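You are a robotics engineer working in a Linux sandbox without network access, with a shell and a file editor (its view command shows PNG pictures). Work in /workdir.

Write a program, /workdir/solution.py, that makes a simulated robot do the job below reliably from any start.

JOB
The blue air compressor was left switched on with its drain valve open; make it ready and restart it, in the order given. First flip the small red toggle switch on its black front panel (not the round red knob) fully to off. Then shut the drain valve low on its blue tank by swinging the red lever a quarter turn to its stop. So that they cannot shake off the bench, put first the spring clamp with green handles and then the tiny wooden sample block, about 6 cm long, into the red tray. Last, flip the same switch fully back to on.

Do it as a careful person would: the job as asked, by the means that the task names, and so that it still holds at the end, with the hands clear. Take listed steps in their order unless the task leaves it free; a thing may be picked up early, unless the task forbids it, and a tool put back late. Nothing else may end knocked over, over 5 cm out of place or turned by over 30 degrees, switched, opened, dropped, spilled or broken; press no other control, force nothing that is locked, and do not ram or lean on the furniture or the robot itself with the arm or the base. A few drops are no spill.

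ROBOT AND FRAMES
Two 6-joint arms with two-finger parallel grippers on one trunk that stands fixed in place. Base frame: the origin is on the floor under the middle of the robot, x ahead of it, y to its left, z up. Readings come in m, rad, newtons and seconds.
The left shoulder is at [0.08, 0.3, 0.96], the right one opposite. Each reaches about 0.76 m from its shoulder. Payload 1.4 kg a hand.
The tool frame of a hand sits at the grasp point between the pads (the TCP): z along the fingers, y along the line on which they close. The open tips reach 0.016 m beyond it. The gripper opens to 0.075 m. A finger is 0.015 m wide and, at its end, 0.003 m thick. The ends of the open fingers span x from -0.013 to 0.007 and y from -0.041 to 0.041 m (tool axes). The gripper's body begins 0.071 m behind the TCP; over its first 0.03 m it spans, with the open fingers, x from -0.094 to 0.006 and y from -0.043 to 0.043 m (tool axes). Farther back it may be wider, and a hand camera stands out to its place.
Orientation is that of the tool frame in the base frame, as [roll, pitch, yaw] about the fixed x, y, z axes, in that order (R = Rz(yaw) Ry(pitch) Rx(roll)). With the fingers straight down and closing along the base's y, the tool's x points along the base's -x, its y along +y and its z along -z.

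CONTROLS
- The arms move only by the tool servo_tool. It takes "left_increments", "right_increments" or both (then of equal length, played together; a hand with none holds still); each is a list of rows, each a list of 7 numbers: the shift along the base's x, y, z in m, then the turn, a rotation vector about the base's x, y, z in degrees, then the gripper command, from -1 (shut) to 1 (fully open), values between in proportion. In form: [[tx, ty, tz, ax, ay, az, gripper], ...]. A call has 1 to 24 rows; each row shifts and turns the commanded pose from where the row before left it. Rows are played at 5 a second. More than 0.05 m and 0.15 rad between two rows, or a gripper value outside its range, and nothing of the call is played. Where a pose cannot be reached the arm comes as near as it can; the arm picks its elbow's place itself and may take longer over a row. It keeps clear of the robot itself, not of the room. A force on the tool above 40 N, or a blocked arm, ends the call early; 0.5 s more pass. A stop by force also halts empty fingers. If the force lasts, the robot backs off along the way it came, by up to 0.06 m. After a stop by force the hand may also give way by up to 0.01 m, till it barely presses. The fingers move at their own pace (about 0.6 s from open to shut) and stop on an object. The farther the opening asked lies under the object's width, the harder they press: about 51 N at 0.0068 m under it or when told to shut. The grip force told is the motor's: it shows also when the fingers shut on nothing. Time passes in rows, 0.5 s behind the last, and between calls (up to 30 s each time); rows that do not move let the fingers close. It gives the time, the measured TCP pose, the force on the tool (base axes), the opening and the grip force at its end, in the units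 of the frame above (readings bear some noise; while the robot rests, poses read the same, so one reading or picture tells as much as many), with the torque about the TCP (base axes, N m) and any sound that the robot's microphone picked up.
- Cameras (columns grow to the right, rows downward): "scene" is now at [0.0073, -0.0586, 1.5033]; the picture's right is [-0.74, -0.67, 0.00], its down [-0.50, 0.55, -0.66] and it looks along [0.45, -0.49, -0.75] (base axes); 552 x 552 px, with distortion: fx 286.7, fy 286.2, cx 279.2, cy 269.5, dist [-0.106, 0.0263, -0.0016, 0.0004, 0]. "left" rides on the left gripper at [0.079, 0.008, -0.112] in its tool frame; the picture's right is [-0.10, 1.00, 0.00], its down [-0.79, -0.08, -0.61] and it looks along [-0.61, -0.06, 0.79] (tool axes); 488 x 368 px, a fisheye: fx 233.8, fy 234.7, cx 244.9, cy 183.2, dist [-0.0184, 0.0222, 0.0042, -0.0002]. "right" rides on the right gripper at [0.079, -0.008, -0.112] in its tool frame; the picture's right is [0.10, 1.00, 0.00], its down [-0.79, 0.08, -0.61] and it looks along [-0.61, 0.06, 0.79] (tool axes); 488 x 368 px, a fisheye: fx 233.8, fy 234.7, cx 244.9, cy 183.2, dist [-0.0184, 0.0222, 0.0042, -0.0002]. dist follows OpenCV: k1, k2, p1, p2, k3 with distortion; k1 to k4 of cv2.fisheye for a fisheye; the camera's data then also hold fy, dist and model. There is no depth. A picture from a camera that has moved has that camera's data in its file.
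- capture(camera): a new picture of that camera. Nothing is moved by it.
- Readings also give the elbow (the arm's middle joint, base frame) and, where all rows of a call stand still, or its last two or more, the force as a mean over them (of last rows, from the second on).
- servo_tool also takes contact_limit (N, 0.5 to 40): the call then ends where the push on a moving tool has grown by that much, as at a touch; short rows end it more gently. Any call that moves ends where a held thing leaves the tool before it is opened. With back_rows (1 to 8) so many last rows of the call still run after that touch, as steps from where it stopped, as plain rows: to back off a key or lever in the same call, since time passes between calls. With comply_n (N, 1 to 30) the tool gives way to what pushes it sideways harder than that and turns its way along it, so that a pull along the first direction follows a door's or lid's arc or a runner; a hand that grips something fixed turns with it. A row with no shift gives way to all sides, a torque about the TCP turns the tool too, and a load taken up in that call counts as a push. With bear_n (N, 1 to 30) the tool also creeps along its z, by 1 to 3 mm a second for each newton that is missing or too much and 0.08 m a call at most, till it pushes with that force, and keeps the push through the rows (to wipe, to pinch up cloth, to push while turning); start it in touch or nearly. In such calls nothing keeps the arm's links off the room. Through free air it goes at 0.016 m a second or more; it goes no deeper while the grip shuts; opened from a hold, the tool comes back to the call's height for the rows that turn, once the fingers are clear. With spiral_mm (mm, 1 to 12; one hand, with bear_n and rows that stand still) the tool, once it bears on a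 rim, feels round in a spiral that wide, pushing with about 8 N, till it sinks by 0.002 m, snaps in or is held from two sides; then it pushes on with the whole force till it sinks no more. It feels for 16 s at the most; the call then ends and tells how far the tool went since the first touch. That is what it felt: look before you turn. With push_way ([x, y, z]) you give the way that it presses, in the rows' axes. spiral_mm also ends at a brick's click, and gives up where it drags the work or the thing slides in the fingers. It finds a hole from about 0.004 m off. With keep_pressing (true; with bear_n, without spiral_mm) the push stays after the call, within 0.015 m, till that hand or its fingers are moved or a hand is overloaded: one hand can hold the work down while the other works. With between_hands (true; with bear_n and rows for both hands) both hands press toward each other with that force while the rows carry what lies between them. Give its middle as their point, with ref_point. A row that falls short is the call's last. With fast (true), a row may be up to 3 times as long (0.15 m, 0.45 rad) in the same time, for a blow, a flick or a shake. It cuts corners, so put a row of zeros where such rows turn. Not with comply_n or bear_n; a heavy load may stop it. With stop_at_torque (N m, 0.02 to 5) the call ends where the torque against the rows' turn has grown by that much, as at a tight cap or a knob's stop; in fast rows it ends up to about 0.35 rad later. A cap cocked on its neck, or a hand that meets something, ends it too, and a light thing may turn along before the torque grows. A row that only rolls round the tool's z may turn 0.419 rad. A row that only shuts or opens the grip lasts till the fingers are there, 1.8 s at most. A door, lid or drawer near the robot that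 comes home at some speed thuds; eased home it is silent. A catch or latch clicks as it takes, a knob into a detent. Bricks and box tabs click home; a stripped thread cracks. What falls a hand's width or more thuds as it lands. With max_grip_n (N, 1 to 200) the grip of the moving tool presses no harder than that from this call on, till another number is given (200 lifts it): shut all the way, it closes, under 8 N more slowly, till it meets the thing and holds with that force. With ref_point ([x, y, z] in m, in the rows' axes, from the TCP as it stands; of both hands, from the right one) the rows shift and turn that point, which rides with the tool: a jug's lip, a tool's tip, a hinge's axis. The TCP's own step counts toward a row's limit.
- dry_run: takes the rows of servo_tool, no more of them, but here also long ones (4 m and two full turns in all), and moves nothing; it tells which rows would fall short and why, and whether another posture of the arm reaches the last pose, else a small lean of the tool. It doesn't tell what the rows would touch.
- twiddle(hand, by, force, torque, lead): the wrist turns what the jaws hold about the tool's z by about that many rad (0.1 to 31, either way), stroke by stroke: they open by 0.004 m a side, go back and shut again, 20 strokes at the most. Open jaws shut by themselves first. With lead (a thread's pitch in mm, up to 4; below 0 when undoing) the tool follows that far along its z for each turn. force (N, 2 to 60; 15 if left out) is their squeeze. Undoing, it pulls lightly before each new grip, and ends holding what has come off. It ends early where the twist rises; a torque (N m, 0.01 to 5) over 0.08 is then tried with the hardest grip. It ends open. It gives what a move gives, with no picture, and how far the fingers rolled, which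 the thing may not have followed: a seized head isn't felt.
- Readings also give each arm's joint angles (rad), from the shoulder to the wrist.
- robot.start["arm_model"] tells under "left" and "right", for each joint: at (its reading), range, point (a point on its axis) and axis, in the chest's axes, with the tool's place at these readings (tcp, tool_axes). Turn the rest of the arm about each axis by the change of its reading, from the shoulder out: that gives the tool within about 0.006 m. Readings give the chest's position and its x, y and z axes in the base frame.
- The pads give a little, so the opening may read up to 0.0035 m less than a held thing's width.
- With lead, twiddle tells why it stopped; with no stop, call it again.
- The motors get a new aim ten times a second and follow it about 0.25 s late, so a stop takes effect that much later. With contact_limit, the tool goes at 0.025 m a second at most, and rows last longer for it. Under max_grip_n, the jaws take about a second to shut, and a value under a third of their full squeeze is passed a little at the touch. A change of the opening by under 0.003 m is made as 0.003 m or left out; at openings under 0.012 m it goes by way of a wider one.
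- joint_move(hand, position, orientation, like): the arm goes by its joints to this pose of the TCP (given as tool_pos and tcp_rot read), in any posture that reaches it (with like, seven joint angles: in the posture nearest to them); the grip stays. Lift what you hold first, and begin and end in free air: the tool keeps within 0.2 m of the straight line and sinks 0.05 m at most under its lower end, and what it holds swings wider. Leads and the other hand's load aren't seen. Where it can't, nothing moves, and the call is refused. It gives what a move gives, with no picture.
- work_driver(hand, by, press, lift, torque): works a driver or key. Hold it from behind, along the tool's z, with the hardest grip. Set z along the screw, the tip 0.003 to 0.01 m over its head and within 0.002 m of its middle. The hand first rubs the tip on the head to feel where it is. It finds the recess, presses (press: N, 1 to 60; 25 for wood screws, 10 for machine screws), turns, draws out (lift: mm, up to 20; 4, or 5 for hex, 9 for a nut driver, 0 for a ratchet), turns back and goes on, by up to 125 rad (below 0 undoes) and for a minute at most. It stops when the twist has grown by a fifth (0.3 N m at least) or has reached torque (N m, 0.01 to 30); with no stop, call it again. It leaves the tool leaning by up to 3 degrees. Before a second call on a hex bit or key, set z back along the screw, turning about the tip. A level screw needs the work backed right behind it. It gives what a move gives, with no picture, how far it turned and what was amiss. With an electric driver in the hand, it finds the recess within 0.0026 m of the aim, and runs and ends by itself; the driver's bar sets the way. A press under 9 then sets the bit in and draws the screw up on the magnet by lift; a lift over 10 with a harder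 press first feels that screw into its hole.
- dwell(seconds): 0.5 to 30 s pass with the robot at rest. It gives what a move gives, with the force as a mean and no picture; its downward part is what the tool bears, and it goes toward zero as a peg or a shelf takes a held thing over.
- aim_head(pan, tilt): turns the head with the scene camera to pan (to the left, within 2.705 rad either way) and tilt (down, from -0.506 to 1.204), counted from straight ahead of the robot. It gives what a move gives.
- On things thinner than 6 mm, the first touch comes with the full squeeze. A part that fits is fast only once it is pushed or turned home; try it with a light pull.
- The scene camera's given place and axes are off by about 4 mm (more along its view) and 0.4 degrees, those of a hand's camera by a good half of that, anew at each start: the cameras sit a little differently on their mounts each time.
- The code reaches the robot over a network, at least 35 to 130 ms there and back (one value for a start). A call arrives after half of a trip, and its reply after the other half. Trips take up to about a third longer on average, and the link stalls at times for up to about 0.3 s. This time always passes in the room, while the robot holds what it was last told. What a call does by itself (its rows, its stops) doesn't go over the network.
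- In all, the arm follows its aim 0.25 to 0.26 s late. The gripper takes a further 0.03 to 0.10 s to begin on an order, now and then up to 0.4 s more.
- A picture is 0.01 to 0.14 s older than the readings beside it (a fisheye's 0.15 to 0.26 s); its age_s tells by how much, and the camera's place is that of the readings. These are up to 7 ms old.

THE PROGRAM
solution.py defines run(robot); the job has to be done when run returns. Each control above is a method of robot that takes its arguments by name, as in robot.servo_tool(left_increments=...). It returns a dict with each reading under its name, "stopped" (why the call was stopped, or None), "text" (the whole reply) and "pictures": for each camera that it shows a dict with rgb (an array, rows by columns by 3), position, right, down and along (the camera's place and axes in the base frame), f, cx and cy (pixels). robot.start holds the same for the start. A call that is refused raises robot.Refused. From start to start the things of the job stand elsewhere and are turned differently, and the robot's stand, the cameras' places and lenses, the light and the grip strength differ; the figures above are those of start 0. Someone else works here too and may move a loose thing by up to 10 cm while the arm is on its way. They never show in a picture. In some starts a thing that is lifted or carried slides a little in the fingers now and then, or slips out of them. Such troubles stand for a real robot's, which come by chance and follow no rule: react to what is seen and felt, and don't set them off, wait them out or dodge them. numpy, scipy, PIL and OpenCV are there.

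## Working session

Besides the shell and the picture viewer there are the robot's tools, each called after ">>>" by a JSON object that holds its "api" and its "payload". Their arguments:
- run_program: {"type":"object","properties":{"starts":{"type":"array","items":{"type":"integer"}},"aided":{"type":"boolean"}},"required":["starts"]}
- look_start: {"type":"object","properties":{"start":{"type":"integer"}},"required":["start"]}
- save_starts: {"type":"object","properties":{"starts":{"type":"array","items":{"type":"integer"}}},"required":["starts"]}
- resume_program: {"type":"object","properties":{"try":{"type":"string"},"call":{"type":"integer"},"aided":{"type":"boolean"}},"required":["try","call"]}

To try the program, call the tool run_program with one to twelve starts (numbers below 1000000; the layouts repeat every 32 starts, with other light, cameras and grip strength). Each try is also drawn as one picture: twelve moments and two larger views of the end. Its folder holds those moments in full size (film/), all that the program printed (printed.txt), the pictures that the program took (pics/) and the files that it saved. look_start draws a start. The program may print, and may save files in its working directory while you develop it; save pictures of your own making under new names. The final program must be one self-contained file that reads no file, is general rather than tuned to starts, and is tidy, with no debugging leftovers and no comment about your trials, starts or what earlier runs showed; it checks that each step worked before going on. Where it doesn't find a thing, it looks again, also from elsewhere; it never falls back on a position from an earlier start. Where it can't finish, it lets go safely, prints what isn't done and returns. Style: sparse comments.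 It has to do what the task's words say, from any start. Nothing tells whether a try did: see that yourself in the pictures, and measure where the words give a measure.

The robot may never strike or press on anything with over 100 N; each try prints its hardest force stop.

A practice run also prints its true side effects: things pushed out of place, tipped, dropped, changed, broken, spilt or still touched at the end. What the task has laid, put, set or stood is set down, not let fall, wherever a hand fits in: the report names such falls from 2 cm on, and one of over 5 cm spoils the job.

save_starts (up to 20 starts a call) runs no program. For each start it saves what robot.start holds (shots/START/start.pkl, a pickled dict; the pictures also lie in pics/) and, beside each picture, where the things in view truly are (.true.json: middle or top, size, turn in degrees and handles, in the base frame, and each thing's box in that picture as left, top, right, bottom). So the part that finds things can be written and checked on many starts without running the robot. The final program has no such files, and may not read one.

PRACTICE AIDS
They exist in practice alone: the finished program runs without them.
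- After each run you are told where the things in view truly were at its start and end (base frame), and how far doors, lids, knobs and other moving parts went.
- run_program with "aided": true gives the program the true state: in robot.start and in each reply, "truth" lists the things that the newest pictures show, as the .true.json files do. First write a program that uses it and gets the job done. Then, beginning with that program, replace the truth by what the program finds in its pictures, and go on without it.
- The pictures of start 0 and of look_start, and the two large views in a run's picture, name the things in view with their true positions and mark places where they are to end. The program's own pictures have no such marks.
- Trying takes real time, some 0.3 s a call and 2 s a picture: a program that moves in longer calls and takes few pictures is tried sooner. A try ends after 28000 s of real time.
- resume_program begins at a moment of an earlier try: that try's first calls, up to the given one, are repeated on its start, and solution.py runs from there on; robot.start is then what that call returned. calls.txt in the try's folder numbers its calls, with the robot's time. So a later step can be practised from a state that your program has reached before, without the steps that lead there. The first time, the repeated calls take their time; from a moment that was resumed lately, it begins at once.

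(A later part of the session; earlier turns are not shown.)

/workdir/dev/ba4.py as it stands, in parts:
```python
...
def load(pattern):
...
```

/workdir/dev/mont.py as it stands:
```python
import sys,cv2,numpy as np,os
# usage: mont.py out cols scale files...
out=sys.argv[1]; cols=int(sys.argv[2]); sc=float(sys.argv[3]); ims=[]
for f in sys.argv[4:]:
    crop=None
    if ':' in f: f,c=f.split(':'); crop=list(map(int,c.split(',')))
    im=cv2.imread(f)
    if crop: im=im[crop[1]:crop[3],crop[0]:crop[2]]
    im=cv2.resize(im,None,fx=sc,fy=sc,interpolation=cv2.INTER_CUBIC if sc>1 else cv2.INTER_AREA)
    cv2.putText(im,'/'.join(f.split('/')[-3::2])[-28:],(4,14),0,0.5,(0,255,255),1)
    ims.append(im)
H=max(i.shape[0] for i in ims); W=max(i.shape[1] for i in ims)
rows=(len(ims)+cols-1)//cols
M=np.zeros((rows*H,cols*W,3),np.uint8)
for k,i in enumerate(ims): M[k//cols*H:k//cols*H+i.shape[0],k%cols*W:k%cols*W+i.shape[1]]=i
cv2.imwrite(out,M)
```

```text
truly, parts that move: compressor switch turns from -24 (shut) to 24 (open) degrees: 24 at the start, -24 to 24 on the way, 24 at the end; tank drain valve turns from 0 (shut) to 90 (open) degrees: 90 at the start, -0 to 90 on the way, -0 at the end; vise screw turns from 0 (shut) to 7200 (open) degrees: 3547.5 at the start, 3547.5 to 3547.5 on the way, 3547.5 at the end; spring clamp handle turns from 0 (shut) to 38 (open) degrees: -0 at the start, -0 to -0 on the way, -0 at the end; nailer magazine slides from 0 (shut) to 110 (open) mm: 0 at the start, 0 to 0 on the way, 0 at the end; vise jaw slides from 0 (shut) to 100 (open) mm: 49.3 at the start, 49.3 to 49.3 on the way, 49.3 at the end; pulls drawer slides from 0 (shut) to 328 (open) mm: 0 at the start, 0 to 0 on the way, 0 at the end; hinges drawer slides from 0 (shut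) to 328 (open) mm: 0 at the start, 0 to 0 on the way, 0 at the end
Done: switch off
Done: drain valve shut
Done: clamp into the tray
Done: block into the tray
Done: switch on

start 1038: the program ran to its end; ended at 302 s after 175 calls; force stops 0; side effects: none; picture: runs/044_start1038/film.png
truly, at the start (base frame, m): compressor switch middle [0.731, -0.02, 1.064], turned to 24.0 degrees (shut -24.0, open 24.0); tank drain valve middle [0.737, 0.01, 0.951], turned to 90.0 degrees (shut 0.0, open 90.0); spring clamp middle [0.491, 0.13, 0.89], turned 14.0 degrees; reject tray middle [0.558, -0.145, 0.91], turned 90.0 degrees; oak sample middle [0.392, 0.046, 0.889], turned -131.0 degrees; nailer safety nose middle [0.44, -0.292, 0.906], slid to -0.0 (shut 0.0, open 0.006); nailer trigger middle [0.494, -0.415, 0.906], slid to -0.0 (shut 0.0, open 0.006); brad nailer middle [0.537, -0.395, 0.906], turned 90.0 degrees; newel block middle [0.53, 0.3, 0.924], turned -10.0 degrees; nailer magazine middle [0.56, -0.301, 0.904], slid to 0.0 (shut 0.0, open 0.11); vise screw middle [0.251, 0.568, 0.888], turned to 3547.5 degrees (shut 0.0, open 7200.0); spring clamp handle middle [0.509, 0.093, 0.89], turned to -0.0 degrees (shut 0.0, open 38.0); pulls drawer middle [0.564, -0.223, 0.761], slid to 0.0 (shut 0.0, open 0.328); hinges drawer middle [0.564, 0.393, 0.761], slid to 0.0 (shut 0.0, open 0.328); vise jaw middle [0.32, 0.6, 0.955], slid to 0.0493 (shut 0.0, open 0.1)
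truly, at the end (base frame, m): compressor switch middle [0.731, -0.02, 1.064], turned to 24.0 degrees (shut -24.0, open 24.0); tank drain valve middle [0.738, -0.01, 0.931], turned to -0.0 degrees (shut 0.0, open 90.0); spring clamp middle [0.6, -0.123, 0.894], turned -61.0 degrees; reject tray middle [0.558, -0.145, 0.91], turned 90.0 degrees; oak sample middle [0.53, -0.203, 0.893], turned 180.0 degrees; vise jaw middle [0.32, 0.6, 0.955], slid to 0.0493 (shut 0.0, open 0.1); nailer trigger middle [0.494, -0.415, 0.906], slid to -0.0 (shut 0.0, open 0.006); brad nailer middle [0.537, -0.395, 0.906], turned 90.0 degrees; vise screw middle [0.251, 0.568, 0.888], turned to 3547.5 degrees (shut 0.0, open 7200.0); nailer safety nose middle [0.44, -0.292, 0.906], slid to -0.0 (shut 0.0, open 0.006); nailer magazine middle [0.56, -0.301, 0.904], slid to 0.0 (shut 0.0, open 0.11); newel block middle [0.53, 0.3, 0.924], turned -10.0 degrees; niche back middle [0.43, -0.75, 0.886], turned -93.0 degrees; nailer magazine catch middle [0.625, -0.286, 0.906], turned to -0.0 degrees (shut 0.0, open 14.0)
truly, parts that move: compressor switch turns from -24 (shut) to 24 (open) degrees: 24 at the start, -24 to 24 on the way, 24 at the end; tank drain valve turns from 0 (shut) to 90 (open) degrees: 90 at the start, -0 to 90 on the way, -0 at the end; nailer safety nose slides from 0 (shut) to 6 (open) mm: -0 at the start, -0 to -0 on the way, -0 at the end; nailer trigger slides from 0 (shut) to 6 (open) mm: -0 at the start, -0 to -0 on the way, -0 at the end; nailer magazine slides from 0 (shut) to 110 (open) mm: 0 at the start, 0 to 0 on the way, 0 at the end; vise screw turns from 0 (shut) to 7200 (open) degrees: 3547.5 at the start, 3547.5 to 3547.5 on the way, 3547.5 at the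 end; spring clamp handle turns from 0 (shut) to 38 (open) degrees: -0 at the start, -0 to -0 on the way, -0 at the end; pulls drawer slides from 0 (shut) to 328 (open) mm: 0 at the start, 0 to 0 on the way, 0 at the end
Done: switch off
Done: drain valve shut
Done: clamp into the tray
Done: block into the tray
Done: switch on

start 1039: the program ran to its end; ended at 313 s after 176 calls; force stops 0; side effects: none; picture: runs/044_start1039/film.png
truly, at the start (base frame, m): compressor switch middle [0.731, -0.02, 1.064], turned to 24.0 degrees (shut -24.0, open 24.0); tank drain valve middle [0.737, 0.01, 0.951], turned to 90.0 degrees (shut 0.0, open 90.0); spring clamp middle [0.47, 0.168, 0.89], turned -112.0 degrees; reject tray middle [0.558, -0.145, 0.91], turned 90.0 degrees; oak sample middle [0.385, -0.052, 0.889], turned -27.0 degrees; nailer safety nose middle [0.44, -0.292, 0.906], slid to -0.0 (shut 0.0, open 0.006); spring clamp handle middle [0.43, 0.175, 0.89], turned to -0.0 degrees (shut 0.0, open 38.0); newel block middle [0.53, 0.3, 0.924], turned -10.0 degrees; brad nailer middle [0.537, -0.395, 0.906], turned 90.0 degrees; nailer magazine middle [0.56, -0.301, 0.904], slid to 0.0 (shut 0.0, open 0.11); pulls drawer middle [0.564, -0.223, 0.761], slid to 0.0 (shut 0.0, open 0.328); hinges drawer middle [0.564, 0.393, 0.761], slid to 0.0 (shut 0.0, open 0.328); nailer magazine catch middle [0.625, -0.286, 0.906], turned to -0.0 degrees (shut 0.0, open 14.0)
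truly, at the end (base frame, m): compressor switch middle [0.731, -0.02, 1.064], turned to 24.0 degrees (shut -24.0, open 24.0); tank drain valve middle [0.738, -0.01, 0.931], turned to -0.0 degrees (shut 0.0, open 90.0); spring clamp middle [0.605, -0.134, 0.894], turned -89.0 degrees; reject tray middle [0.558, -0.145, 0.91], turned 90.0 degrees; oak sample middle [0.522, -0.183, 0.893], turned -90.0 degrees; vise jaw middle [0.32, 0.6, 0.955], slid to 0.0493 (shut 0.0, open 0.1); nailer trigger middle [0.494, -0.415, 0.906], slid to -0.0 (shut 0.0, open 0.006); brad nailer middle [0.537, -0.395, 0.906], turned 90.0 degrees; vise screw middle [0.251, 0.568, 0.888], turned to 3547.5 degrees (shut 0.0, open 7200.0); nailer safety nose middle [0.44, -0.292, 0.906], slid to -0.0 (shut 0.0, open 0.006); nailer magazine middle [0.56, -0.301, 0.904], slid to 0.0 (shut 0.0, open 0.11); newel block middle [0.53, 0.3, 0.924], turned -10.0 degrees; niche back middle [0.43, -0.75, 0.886], turned -93.0 degrees; nailer magazine catch middle [0.625, -0.286, 0.906], turned to -0.0 degrees (shut 0.0, open 14.0)
truly, parts that move: compressor switch turns from -24 (shut) to 24 (open) degrees: 24 at the start, -24 to 24 on the way, 24 at the end; tank drain valve turns from 0 (shut) to 90 (open) degrees: 90 at the start, -0 to 90 on the way, -0 at the end; nailer safety nose slides from 0 (shut) to 6 (open) mm: -0 at the start, -0 to -0 on the way, -0 at the end; spring clamp handle turns from 0 (shut) to 38 (open) degrees: -0 at the start, -0 to -0 on the way, -0 at the end; nailer magazine slides from 0 (shut) to 110 (open) mm: 0 at the start, 0 to 0 on the way, 0 at the end; pulls drawer slides from 0 (shut) to 328 (open) mm: 0 at the start, 0 to 0 on the way, 0 at the end; hinges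 drawer slides from 0 (shut) to 328 (open) mm: 0 at the start, 0 to 0 on the way, 0 at the end; nailer magazine catch turns from 0 (shut) to 14 (open) degrees: -0 at the start, -0 to -0 on the way, -0 at the end
Done: switch off
Done: drain valve shut
Done: clamp into the tray
Done: block into the tray
Done: switch on

start 1040: the program ran to its end; ended at 284 s after 180 calls; force stops 0; side effects: none; picture: runs/044_start1040/film.png
truly, at the start (base frame, m): compressor switch middle [0.681, -0.12, 1.064], turned to 24.0 degrees (shut -24.0, open 24.0); tank drain valve middle [0.687, -0.09, 0.951], turned to 90.0 degrees (shut 0.0, open 90.0); spring clamp middle [0.463, -0.01, 0.89], turned 18.0 degrees; reject tray middle [0.463, -0.272, 0.91], turned 0.0 degrees; oak sample middle [0.301, -0.164, 0.889], turned 65.0 degrees; nailer safety nose middle [0.39, -0.392, 0.906], slid to -0.0 (shut 0.0, open 0.006); vise jaw middle [0.27, 0.5, 0.955], slid to 0.0493 (shut 0.0, open 0.1); newel block middle [0.48, 0.2, 0.924], turned -10.0 degrees; vise screw middle [0.201, 0.468, 0.888], turned to 3547.5 degrees (shut 0.0, open 7200.0); nailer trigger middle [0.444, -0.515, 0.906], slid to -0.0 (shut 0.0, open 0.006); brad nailer middle [0.487, -0.495, 0.906], turned 90.0 degrees; nailer magazine middle [0.51, -0.401, 0.904], slid to 0.0 (shut 0.0, open 0.11); hinges drawer middle [0.514, 0.293, 0.761], slid to 0.0 (shut 0.0, open 0.328); nailer magazine catch middle [0.575, -0.386, 0.906], turned to -0.0 degrees (shut 0.0, open 14.0); spring clamp handle middle [0.484, -0.045, 0.89], turned to -0.0 degrees (shut 0.0, open 38.0); pulls drawer middle [0.514, -0.323, 0.761], slid to 0.0 (shut 0.0, open 0.328)
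truly, at the end (base frame, m): compressor switch middle [0.681, -0.12, 1.064], turned to 24.0 degrees (shut -24.0, open 24.0); tank drain valve middle [0.687, -0.109, 0.931], turned to -0.0 degrees (shut 0.0, open 90.0); spring clamp middle [0.458, -0.265, 0.894], turned -1.0 degrees; reject tray middle [0.468, -0.271, 0.91], turned -1.0 degrees; oak sample middle [0.503, -0.224, 0.893], turned -2.0 degrees; vise jaw middle [0.27, 0.5, 0.955], slid to 0.0493 (shut 0.0, open 0.1); nailer trigger middle [0.444, -0.515, 0.906], slid to -0.0 (shut 0.0, open 0.006); brad nailer middle [0.487, -0.495, 0.906], turned 90.0 degrees; nailer safety nose middle [0.39, -0.392, 0.906], slid to -0.0 (shut 0.0, open 0.006); vise screw middle [0.201, 0.468, 0.888], turned to 3547.5 degrees (shut 0.0, open 7200.0); nailer magazine middle [0.51, -0.401, 0.904], slid to 0.0 (shut 0.0, open 0.11); newel block middle [0.48, 0.2, 0.924], turned -10.0 degrees; spring clamp handle middle [0.466, -0.305, 0.894], turned to -0.0 degrees (shut 0.0, open 38.0); nailer magazine catch middle [0.575, -0.386, 0.906], turned to -0.0 degrees (shut 0.0, open 14.0); mixing cup middle [0.37, 0.81, 0.93], turned -90.0 degrees; niche back middle [0.38, -0.85, 0.886], turned -93.0 degrees
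truly, parts that move: compressor switch turns from -24 (shut) to 24 (open) degrees: 24 at the start, -24 to 24 on the way, 24 at the end; tank drain valve turns from 0 (shut) to 90 (open) degrees: 90 at the start, -0 to 90 on the way, -0 at the end; nailer safety nose slides from 0 (shut) to 6 (open) mm: -0 at the start, -0 to -0 on the way, -0 at the end; vise jaw slides from 0 (shut) to 100 (open) mm: 49.3 at the start, 49.3 to 49.3 on the way, 49.3 at the end; vise screw turns from 0 (shut) to 7200 (open) degrees: 3547.5 at the start, 3547.5 to 3547.5 on the way, 3547.5 at the end; nailer trigger slides from 0 (shut) to 6 (open) mm: -0 at the start, -0 to -0 on the way, -0 at the end; nailer magazine slides from 0 (shut) to 110 (open) mm: 0 at the start, 0 to 0 on the way, 0 at the end; hinges drawer slides from 0 (shut) to 328 (open) mm: 0 at the start, 0 to 0 on the way, 0 at the end
Done: switch off
Done: drain valve shut
Done: clamp into the tray
Done: block into the tray
Done: switch on

start 1041: the program ran to its end; ended at 337 s after 175 calls; force stops 0; side effects: none; picture: runs/044_start1041/film.png
truly, at the start (base frame, m): tank drain valve middle [0.55, 0.705, 0.951], turned to 90.0 degrees (shut 0.0, open 90.0); spring clamp middle [0.25, 0.494, 0.89], turned -49.0 degrees; reject tray middle [0.532, 0.469, 0.91], turned 135.0 degrees; oak sample middle [0.39, 0.427, 0.889], turned -120.0 degrees; spring clamp handle middle [0.226, 0.462, 0.89], turned to -0.0 degrees (shut 0.0, open 38.0); nailer safety nose middle [0.553, 0.282, 0.906], slid to -0.0 (shut 0.0, open 0.006); pulls drawer middle [0.592, 0.418, 0.761], slid to 0.0 (shut 0.0, open 0.328); nailer magazine middle [0.643, 0.36, 0.904], slid to 0.0 (shut 0.0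, open 0.11); nailer trigger middle [0.678, 0.233, 0.906], slid to -0.0 (shut 0.0, open 0.006); brad nailer middle [0.694, 0.277, 0.906], turned 135.0 degrees; nailer magazine catch middle [0.68, 0.416, 0.906], turned to -0.0 degrees (shut 0.0, open 14.0)
truly, at the end (base frame, m): compressor switch middle [0.567, 0.68, 1.064], turned to 24.0 degrees (shut -24.0, open 24.0); tank drain valve middle [0.564, 0.692, 0.931], turned to -0.0 degrees (shut 0.0, open 90.0); spring clamp middle [0.544, 0.47, 0.894], turned 119.0 degrees; reject tray middle [0.532, 0.469, 0.91], turned 135.0 degrees; oak sample middle [0.489, 0.467, 0.893], turned 120.0 degrees; newel block middle [0.198, 0.764, 0.924], turned 35.0 degrees; vise jaw middle [-0.162, 0.828, 0.955], slid to 0.0493 (shut 0.0, open 0.1); vise screw middle [-0.189, 0.756, 0.888], turned to 3547.5 degrees (shut 0.0, open 7200.0); safety valve ring middle [0.428, 0.809, 1.058], slid to -0.0 (shut 0.0, open 0.008)
truly, parts that move: tank drain valve turns from 0 (shut) to 90 (open) degrees: 90 at the start, -0 to 90 on the way, -0 at the end; spring clamp handle turns from 0 (shut) to 38 (open) degrees: -0 at the start, -0 to -0 on the way, -0 at the end; nailer safety nose slides from 0 (shut) to 6 (open) mm: -0 at the start, -0 to -0 on the way, -0 at the end; pulls drawer slides from 0 (shut) to 328 (open) mm: 0 at the start, 0 to 0 on the way, 0 at the end; nailer magazine slides from 0 (shut) to 110 (open) mm: 0 at the start, 0 to 0 on the way, 0 at the end; nailer trigger slides from 0 (shut) to 6 (open) mm: -0 at the start, -0 to -0 on the way, -0 at the end; nailer magazine catch turns from 0 (shut) to 14 (open) degrees: -0 at the start, -0 to -0 on the way, -0 at the end; vise jaw slides from 0 (shut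) to 100 (open) mm: 49.3 at the start, 49.3 to 49.3 on the way, 49.3 at the end
Done: switch off
Done: drain valve shut
Done: clamp into the tray
Done: block into the tray
Done: switch on

start 1042: the program ran to its end; ended at 410 s after 228 calls; force stops 0; side effects: none; picture: runs/044_start1042/film.png
truly, at the start (base frame, m): compressor switch middle [0.681, 0.03, 1.064], turned to 24.0 degrees (shut -24.0, open 24.0); tank drain valve middle [0.687, 0.06, 0.951], turned to 90.0 degrees (shut 0.0, open 90.0); spring clamp middle [0.374, 0.169, 0.89], turned 67.0 degrees; reject tray middle [0.508, -0.095, 0.91], turned 90.0 degrees; oak sample middle [0.352, -0.025, 0.889], turned -144.0 degrees; newel block middle [0.48, 0.35, 0.924], turned -10.0 degrees; spring clamp handle middle [0.414, 0.162, 0.89], turned to -0.0 degrees (shut 0.0, open 38.0); nailer trigger middle [0.444, -0.365, 0.906], slid to -0.0 (shut 0.0, open 0.006); brad nailer middle [0.487, -0.345, 0.906], turned 90.0 degrees; nailer safety nose middle [0.39, -0.242, 0.906], slid to -0.0 (shut 0.0, open 0.006); niche back middle [0.38, -0.7, 0.886], turned -93.0 degrees; nailer magazine middle [0.51, -0.251, 0.904], slid to 0.0 (shut 0.0, open 0.11); vise jaw middle [0.27, 0.65, 0.955], slid to 0.0493 (shut 0.0, open 0.1); vise screw middle [0.201, 0.618, 0.888], turned to 3547.5 degrees (shut 0.0, open 7200.0); hinges drawer middle [0.514, 0.443, 0.761], slid to 0.0 (shut 0.0, open 0.328); safety valve ring middle [0.675, 0.22, 1.058], slid to -0.0 (shut 0.0, open 0.008)
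truly, at the end (base frame, m): compressor switch middle [0.681, 0.03, 1.064], turned to 24.0 degrees (shut -24.0, open 24.0); tank drain valve middle [0.688, 0.04, 0.931], turned to -0.0 degrees (shut 0.0, open 90.0); spring clamp middle [0.515, -0.1, 0.894], turned 76.0 degrees; reject tray middle [0.508, -0.095, 0.91], turned 90.0 degrees; oak sample middle [0.478, -0.044, 0.893], turned 164.0 degrees; vise jaw middle [0.27, 0.65, 0.955], slid to 0.0493 (shut 0.0, open 0.1); nailer trigger middle [0.444, -0.365, 0.906], slid to -0.0 (shut 0.0, open 0.006); brad nailer middle [0.487, -0.345, 0.906], turned 90.0 degrees; nailer safety nose middle [0.39, -0.242, 0.906], slid to -0.0 (shut 0.0, open 0.006); vise screw middle [0.201, 0.618, 0.888], turned to 3547.5 degrees (shut 0.0, open 7200.0); nailer magazine middle [0.51, -0.251, 0.904], slid to 0.0 (shut 0.0, open 0.11); newel block middle [0.48, 0.35, 0.924], turned -10.0 degrees; nailer magazine catch middle [0.575, -0.236, 0.906], turned to -0.0 degrees (shut 0.0, open 14.0); niche back middle [0.38, -0.7, 0.886], turned -93.0 degrees; staple gun lever middle [0.581, -0.754, 1.004], turned to -0.0 degrees (shut 0.0, open 24.0); spring clamp handle middle [0.555, -0.101, 0.894], turned to -0.0 degrees (shut 0.0, open 38.0)
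truly, parts that move: compressor switch turns from -24 (shut) to 24 (open) degrees: 24 at the start, -24 to 24 on the way, 24 at the end; tank drain valve turns from 0 (shut) to 90 (open) degrees: 90 at the start, -0 to 90 on the way, -0 at the end; spring clamp handle turns from 0 (shut) to 38 (open) degrees: -0 at the start, -0 to -0 on the way, -0 at the end; nailer trigger slides from 0 (shut) to 6 (open) mm: -0 at the start, -0 to -0 on the way, -0 at the end; nailer safety nose slides from 0 (shut) to 6 (open) mm: -0 at the start, -0 to -0 on the way, -0 at the end; nailer magazine slides from 0 (shut) to 110 (open) mm: 0 at the start, 0 to 0 on the way, 0 at the end; vise jaw slides from 0 (shut) to 100 (open) mm: 49.3 at the start, 49.3 to 49.3 on the way, 49.3 at the end; vise screw turns from 0 (shut) to 7200 (open) degrees: 3547.5 at the start, 3547.5 to 3547.5 on the way, 3547.5 at the end
Done: switch off
Done: drain valve shut
Done: clamp into the tray
Trying again: the block did not get down
Done: block into the tray
Done: switch on

start 1049: the program ran to its end; ended at 396 s after 218 calls; force stops 0; side effects: none; picture: runs/044_start1049/film.png
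truly, at the start (base frame, m): compressor switch middle [0.731, 0.03, 1.064], turned to 24.0 degrees (shut -24.0, open 24.0); tank drain valve middle [0.737, 0.06, 0.951], turned to 90.0 degrees (shut 0.0, open 90.0); spring clamp middle [0.499, 0.142, 0.89], turned -26.0 degrees; reject tray middle [0.558, -0.095, 0.91], turned 90.0 degrees; oak sample middle [0.356, 0.04, 0.889], turned 118.0 degrees; nailer safety nose middle [0.44, -0.242, 0.906], slid to -0.0 (shut 0.0, open 0.006); brad nailer middle [0.537, -0.345, 0.906], turned 90.0 degrees; newel block middle [0.53, 0.35, 0.924], turned -10.0 degrees; nailer magazine middle [0.56, -0.251, 0.904], slid to 0.0 (shut 0.0, open 0.11); spring clamp handle middle [0.489, 0.103, 0.89], turned to -0.0 degrees (shut 0.0, open 38.0); pulls drawer middle [0.564, -0.173, 0.761], slid to 0.0 (shut 0.0, open 0.328); hinges drawer middle [0.564, 0.443, 0.761], slid to 0.0 (shut 0.0, open 0.328); nailer magazine catch middle [0.625, -0.236, 0.906], turned to -0.0 degrees (shut 0.0, open 14.0); niche back middle [0.43, -0.7, 0.886], turned -93.0 degrees
truly, at the end (base frame, m): compressor switch middle [0.732, 0.029, 1.064], turned to 24.0 degrees (shut -24.0, open 24.0); tank drain valve middle [0.738, 0.04, 0.931], turned to -0.0 degrees (shut 0.0, open 90.0); spring clamp middle [0.609, -0.094, 0.894], turned -90.0 degrees; reject tray middle [0.558, -0.095, 0.91], turned 90.0 degrees; oak sample middle [0.521, -0.139, 0.893], turned 90.0 degrees; vise jaw middle [0.32, 0.65, 0.955], slid to 0.0493 (shut 0.0, open 0.1); vise screw middle [0.251, 0.618, 0.888], turned to 3547.5 degrees (shut 0.0, open 7200.0); nailer trigger middle [0.494, -0.365, 0.906], slid to -0.0 (shut 0.0, open 0.006); brad nailer middle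 [0.537, -0.345, 0.906], turned 90.0 degrees; nailer safety nose middle [0.44, -0.242, 0.906], slid to -0.0 (shut 0.0, open 0.006); newel block middle [0.53, 0.35, 0.924], turned -10.0 degrees; niche back middle [0.43, -0.7, 0.886], turned -93.0 degrees; nailer magazine middle [0.56, -0.251, 0.904], slid to 0.0 (shut 0.0, open 0.11); staple gun lever middle [0.631, -0.754, 1.004], turned to -0.0 degrees (shut 0.0, open 24.0); nailer magazine catch middle [0.625, -0.236, 0.906], turned to -0.0 degrees (shut 0.0, open 14.0)
truly, parts that move: compressor switch turns from -24 (shut) to 24 (open) degrees: 24 at the start, -24 to 24 on the way, 24 at the end; tank drain valve turns from 0 (shut) to 90 (open) degrees: 90 at the start, -0 to 90 on the way, -0 at the end; nailer safety nose slides from 0 (shut) to 6 (open) mm: -0 at the start, -0 to -0 on the way, -0 at the end; nailer magazine slides from 0 (shut) to 110 (open) mm: 0 at the start, 0 to 0 on the way, 0 at the end; spring clamp handle turns from 0 (shut) to 38 (open) degrees: -0 at the start, -0 to -0 on the way, -0 at the end; pulls drawer slides from 0 (shut) to 328 (open) mm: 0 at the start, 0 to 0 on the way, 0 at the end; hinges drawer slides from 0 (shut) to 328 (open) mm: 0 at the start, 0 to 0 on the way, 0 at the end; nailer magazine catch turns from 0 (shut) to 14 (open) degrees: -0 at the start, -0 to -0 on the way, -0 at the end
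Done: switch off
Done: drain valve shut
Done: clamp into the tray
Done: block into the tray
Done: switch on

start 1050: the program ran to its end; ended at 353 s after 212 calls; force stops 0; side effects: none; picture: runs/044_start1050/film.png
truly, at the start (base frame, m): compressor switch middle [0.731, 0.13, 1.064], turned to 24.0 degrees (shut -24.0, open 24.0); tank drain valve middle [0.737, 0.16, 0.951], turned to 90.0 degrees (shut 0.0, open 90.0); spring clamp middle [0.446, 0.373, 0.89], turned -5.0 degrees; reject tray middle [0.558, 0.005, 0.91], turned 90.0 degrees; oak sample middle [0.524, 0.211, 0.889], turned 58.0 degrees; spring clamp handle middle [0.451, 0.333, 0.89], turned to -0.0 degrees (shut 0.0, open 38.0); nailer trigger middle [0.494, -0.265, 0.906], slid to -0.0 (shut 0.0, open 0.006); brad nailer middle [0.537, -0.245, 0.906], turned 90.0 degrees; nailer safety nose middle [0.44, -0.142, 0.906], slid to -0.0 (shut 0.0, open 0.006); newel block middle [0.53, 0.45, 0.924], turned -10.0 degrees; nailer magazine middle [0.56, -0.151, 0.904], slid to 0.0 (shut 0.0, open 0.11); niche back middle [0.43, -0.6, 0.886], turned -93.0 degrees; nailer magazine catch middle [0.625, -0.136, 0.906], turned to -0.0 degrees (shut 0.0, open 14.0); pulls drawer middle [0.564, -0.073, 0.761], slid to 0.0 (shut 0.0, open 0.328); hinges drawer middle [0.564, 0.543, 0.761], slid to 0.0 (shut 0.0, open 0.328)
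truly, at the end (base frame, m): compressor switch middle [0.732, 0.129, 1.064], turned to 24.0 degrees (shut -24.0, open 24.0); tank drain valve middle [0.738, 0.14, 0.931], turned to -0.0 degrees (shut 0.0, open 90.0); spring clamp middle [0.556, 0.017, 0.894], turned 90.0 degrees; reject tray middle [0.558, 0.005, 0.91], turned 90.0 degrees; oak sample middle [0.513, 0.05, 0.893], turned 90.0 degrees; vise jaw middle [0.32, 0.75, 0.955], slid to 0.0493 (shut 0.0, open 0.1); vise screw middle [0.251, 0.718, 0.888], turned to 3547.5 degrees (shut 0.0, open 7200.0); niche back middle [0.43, -0.6, 0.886], turned -93.0 degrees; staple gun lever middle [0.631, -0.654, 1.004], turned to -0.0 degrees (shut 0.0, open 24.0); newel block middle [0.53, 0.45, 0.924], turned -10.0 degrees; brad nailer middle [0.537, -0.245, 0.906], turned 90.0 degrees; nailer trigger middle [0.494, -0.265, 0.906], slid to -0.0 (shut 0.0, open 0.006); staple gun middle [0.63, -0.658, 0.927], turned -100.0 degrees
truly, parts that move: compressor switch turns from -24 (shut) to 24 (open) degrees: 24 at the start, -24 to 24 on the way, 24 at the end; tank drain valve turns from 0 (shut) to 90 (open) degrees: 90 at the start, -0 to 90 on the way, -0 at the end; spring clamp handle turns from 0 (shut) to 38 (open) degrees: -0 at the start, -0 to -0 on the way, -0 at the end; nailer trigger slides from 0 (shut) to 6 (open) mm: -0 at the start, -0 to -0 on the way, -0 at the end; nailer safety nose slides from 0 (shut) to 6 (open) mm: -0 at the start, -0 to -0 on the way, -0 at the end; nailer magazine slides from 0 (shut) to 110 (open) mm: 0 at the start, 0 to 0 on the way, 0 at the end; nailer magazine catch turns from 0 (shut) to 14 (open) degrees: -0 at the start, -0 to -0 on the way, -0 at the end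; pulls drawer slides from 0 (shut) to 328 (open) mm: 0 at the start, 0 to 0 on the way, 0 at the end
Done: switch off
Done: drain valve shut
Done: clamp into the tray
Done: block into the tray
Done: switch on

start 1051: the program ran to its end; ended at 410 s after 248 calls; force stops 0; side effects: none; picture: runs/044_start1051/film.png
truly, at the start (base frame, m): compressor switch middle [0.731, -0.07, 1.064], turned to 24.0 degrees (shut -24.0, open 24.0); tank drain valve middle [0.737, -0.04, 0.951], turned to 90.0 degrees (shut 0.0, open 90.0); spring clamp middle [0.547, 0.1, 0.89], turned 41.0 degrees; reject tray middle [0.558, -0.195, 0.91], turned 90.0 degrees; oak sample middle [0.419, -0.149, 0.889], turned 173.0 degrees; vise screw middle [0.251, 0.518, 0.888], turned to 3547.5 degrees (shut 0.0, open 7200.0); newel block middle [0.53, 0.25, 0.924], turned -10.0 degrees; brad nailer middle [0.537, -0.445, 0.906], turned 90.0 degrees; nailer magazine middle [0.56, -0.351, 0.904], slid to 0.0 (shut 0.0, open 0.11); vise jaw middle [0.32, 0.55, 0.955], slid to 0.0493 (shut 0.0, open 0.1); pulls drawer middle [0.564, -0.273, 0.761], slid to 0.0 (shut 0.0, open 0.328); hinges drawer middle [0.564, 0.343, 0.761], slid to 0.0 (shut 0.0, open 0.328); spring clamp handle middle [0.58, 0.076, 0.89], turned to -0.0 degrees (shut 0.0, open 38.0)
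truly, at the end (base frame, m): compressor switch middle [0.731, -0.07, 1.064], turned to 24.0 degrees (shut -24.0, open 24.0); tank drain valve middle [0.738, -0.06, 0.931], turned to -0.0 degrees (shut 0.0, open 90.0); spring clamp middle [0.566, -0.194, 0.894], turned 76.0 degrees; reject tray middle [0.558, -0.195, 0.91], turned 90.0 degrees; oak sample middle [0.531, -0.139, 0.893], turned 180.0 degrees; vise jaw middle [0.32, 0.55, 0.955], slid to 0.0493 (shut 0.0, open 0.1); vise screw middle [0.251, 0.518, 0.888], turned to 3547.5 degrees (shut 0.0, open 7200.0); nailer trigger middle [0.494, -0.465, 0.906], slid to -0.0 (shut 0.0, open 0.006); brad nailer middle [0.537, -0.445, 0.906], turned 90.0 degrees; nailer safety nose middle [0.44, -0.342, 0.906], slid to -0.0 (shut 0.0, open 0.006); nailer magazine middle [0.56, -0.351, 0.904], slid to 0.0 (shut 0.0, open 0.11); newel block middle [0.53, 0.25, 0.924], turned -10.0 degrees; niche back middle [0.43, -0.8, 0.886], turned -93.0 degrees; nailer magazine catch middle [0.625, -0.336, 0.906], turned to -0.0 degrees (shut 0.0, open 14.0); mixing cup middle [0.42, 0.86, 0.93], turned -90.0 degrees
truly, parts that move: compressor switch turns from -24 (shut) to 24 (open) degrees: 24 at the start, -24 to 24 on the way, 24 at the end; tank drain valve turns from 0 (shut) to 90 (open) degrees: 90 at the start, -0 to 90 on the way, -0 at the end; vise screw turns from 0 (shut) to 7200 (open) degrees: 3547.5 at the start, 3547.5 to 3547.5 on the way, 3547.5 at the end; nailer magazine slides from 0 (shut) to 110 (open) mm: 0 at the start, 0 to 0 on the way, 0 at the end; vise jaw slides from 0 (shut) to 100 (open) mm: 49.3 at the start, 49.3 to 49.3 on the way, 49.3 at the end; pulls drawer slides from 0 (shut) to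 328 (open) mm: 0 at the start, 0 to 0 on the way, 0 at the end; hinges drawer slides from 0 (shut) to 328 (open) mm: 0 at the start, 0 to 0 on the way, 0 at the end; spring clamp handle turns from 0 (shut) to 38 (open) degrees: -0 at the start, -0 to -0 on the way, -0 at the end
Done: switch off
Done: drain valve shut
Done: clamp into the tray
Done: block into the tray
Done: switch on
```

```bash
cd /workdir
f() { d=runs/044_start$1/pics; L=($(ls $d | grep -E "(left|right).png" | grep -v '^000')); n=${#L[@]}; echo $d/${L[0]} $d/${L[2]} $d/${L[$((n-3))]} $d/${L[$((n-1))]}; }; python dev/mont.py /tmp/m2.png 4 0.7 $(f 1034) $(f 1041); cat dev/t36.py; cd dev; for d in ../runs/0[1-4]*; do [ -f $d/log.pkl ] && python - "$d" <<'E'
import sys,pickle,numpy as np
d=sys.argv[1]; log=pickle.load(open(d+'/log.pkl','rb')); last={}; w={'left':.075,'right':.075}; held_until=-9
for n,(name,kw,r) in enumerate(log):
    for t in r.get('truth') or []:
        if t['name'] in('spring clamp','oak sample','reject tray'):
            c=np.array(t['centre']); 
            if t['name'] in last:
                m,c0=last[t['name']]
                if np.linalg.norm(c-c0)>0.02 and abs(c[2]-c0[2])<0.002:
                    near=min(np.linalg.norm(np.array(log[k][2][s+'_tool_pos'])-cc) for k in range(m,n+1) for s in('left','right') for cc in (c,c0) if s+'_tool_pos' in log[k][2])
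                    if near>0.06: print(d[8:],t['name'],m,n,np.round((c-c0)*1000),'hand %.2f'%near)
            last[t['name']]=(n,c)
E
done 2>&1 | head -50
```

```text
# when did things move in a run
import pickle,sys,glob,numpy as np
for d in sorted(glob.glob('/workdir/runs/%s*'%sys.argv[1])):
    log=pickle.load(open(d+'/log.pkl','rb')); last={}; out=[]
    for n,(name,kw,r) in enumerate(log):
        for t in r.get('truth') or []:
            k=t['name']
            if k in ('reject tray','newel block','brad nailer','tank drain valve'):
                c=np.array(t.get('pivot') if k=='tank drain valve' else t['centre'])
                if k in last and np.abs(c-last[k][1]).max()>0.0015: out.append('%s %d..%d %s'%(k,last[k][0],n+1,np.round((c-last[k][1])*1000)))
                last[k]=(n+1,c)
            if k=='compressor switch':
                if last.get(k)!=t['now']: out.append('sw@%d %s'%(n+1,t['now']))
                last[k]=t['now']
    print(d[14:],'; '.join(out))
014_start5 spring clamp 111 112 [ 67. -17.   0.] hand 0.07
014_start7 spring clamp 91 92 [74. 51.  0.] hand 0.07
015_start25 spring clamp 125 126 [ 38. -36.   0.] hand 0.07
015_start26 spring clamp 114 115 [41. 53.  0.] hand 0.06
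016_start5 oak sample 130 131 [51. 15.  0.] hand 0.07
023_start18 oak sample 120 121 [ -9. -56.   0.] hand 0.09
023_start18 oak sample 121 122 [ -6. -40.   0.] hand 0.12
023_start21 spring clamp 95 96 [22. 72.  0.] hand 0.06
024_start45 reject tray 165 166 [-14. -20.   0.] hand 0.10
024_start45 spring clamp 173 174 [-101.   35.   -1.] hand 0.12
024_start55 oak sample 139 140 [21. 36.  0.] hand 0.06
027_start38 spring clamp 89 90 [-50.  25.   0.] hand 0.06
029_start134 spring clamp 59 60 [23. -9.  0.] hand 0.19
029_start134 spring clamp 73 74 [22. -7.  0.] hand 0.17
029_start154 oak sample 159 160 [43.  0.  0.] hand 0.07
030_start134 spring clamp 54 55 [23. -4.  0.] hand 0.18
030_start135 spring clamp 90 91 [26. 33.  0.] hand 0.06
030_start135 spring clamp 91 92 [39. 46.  0.] hand 0.06
034_start1019 spring clamp 142 143 [-53.  52.   0.] hand 0.07
042_start222 spring clamp 118 119 [64. 25.  0.] hand 0.06
```

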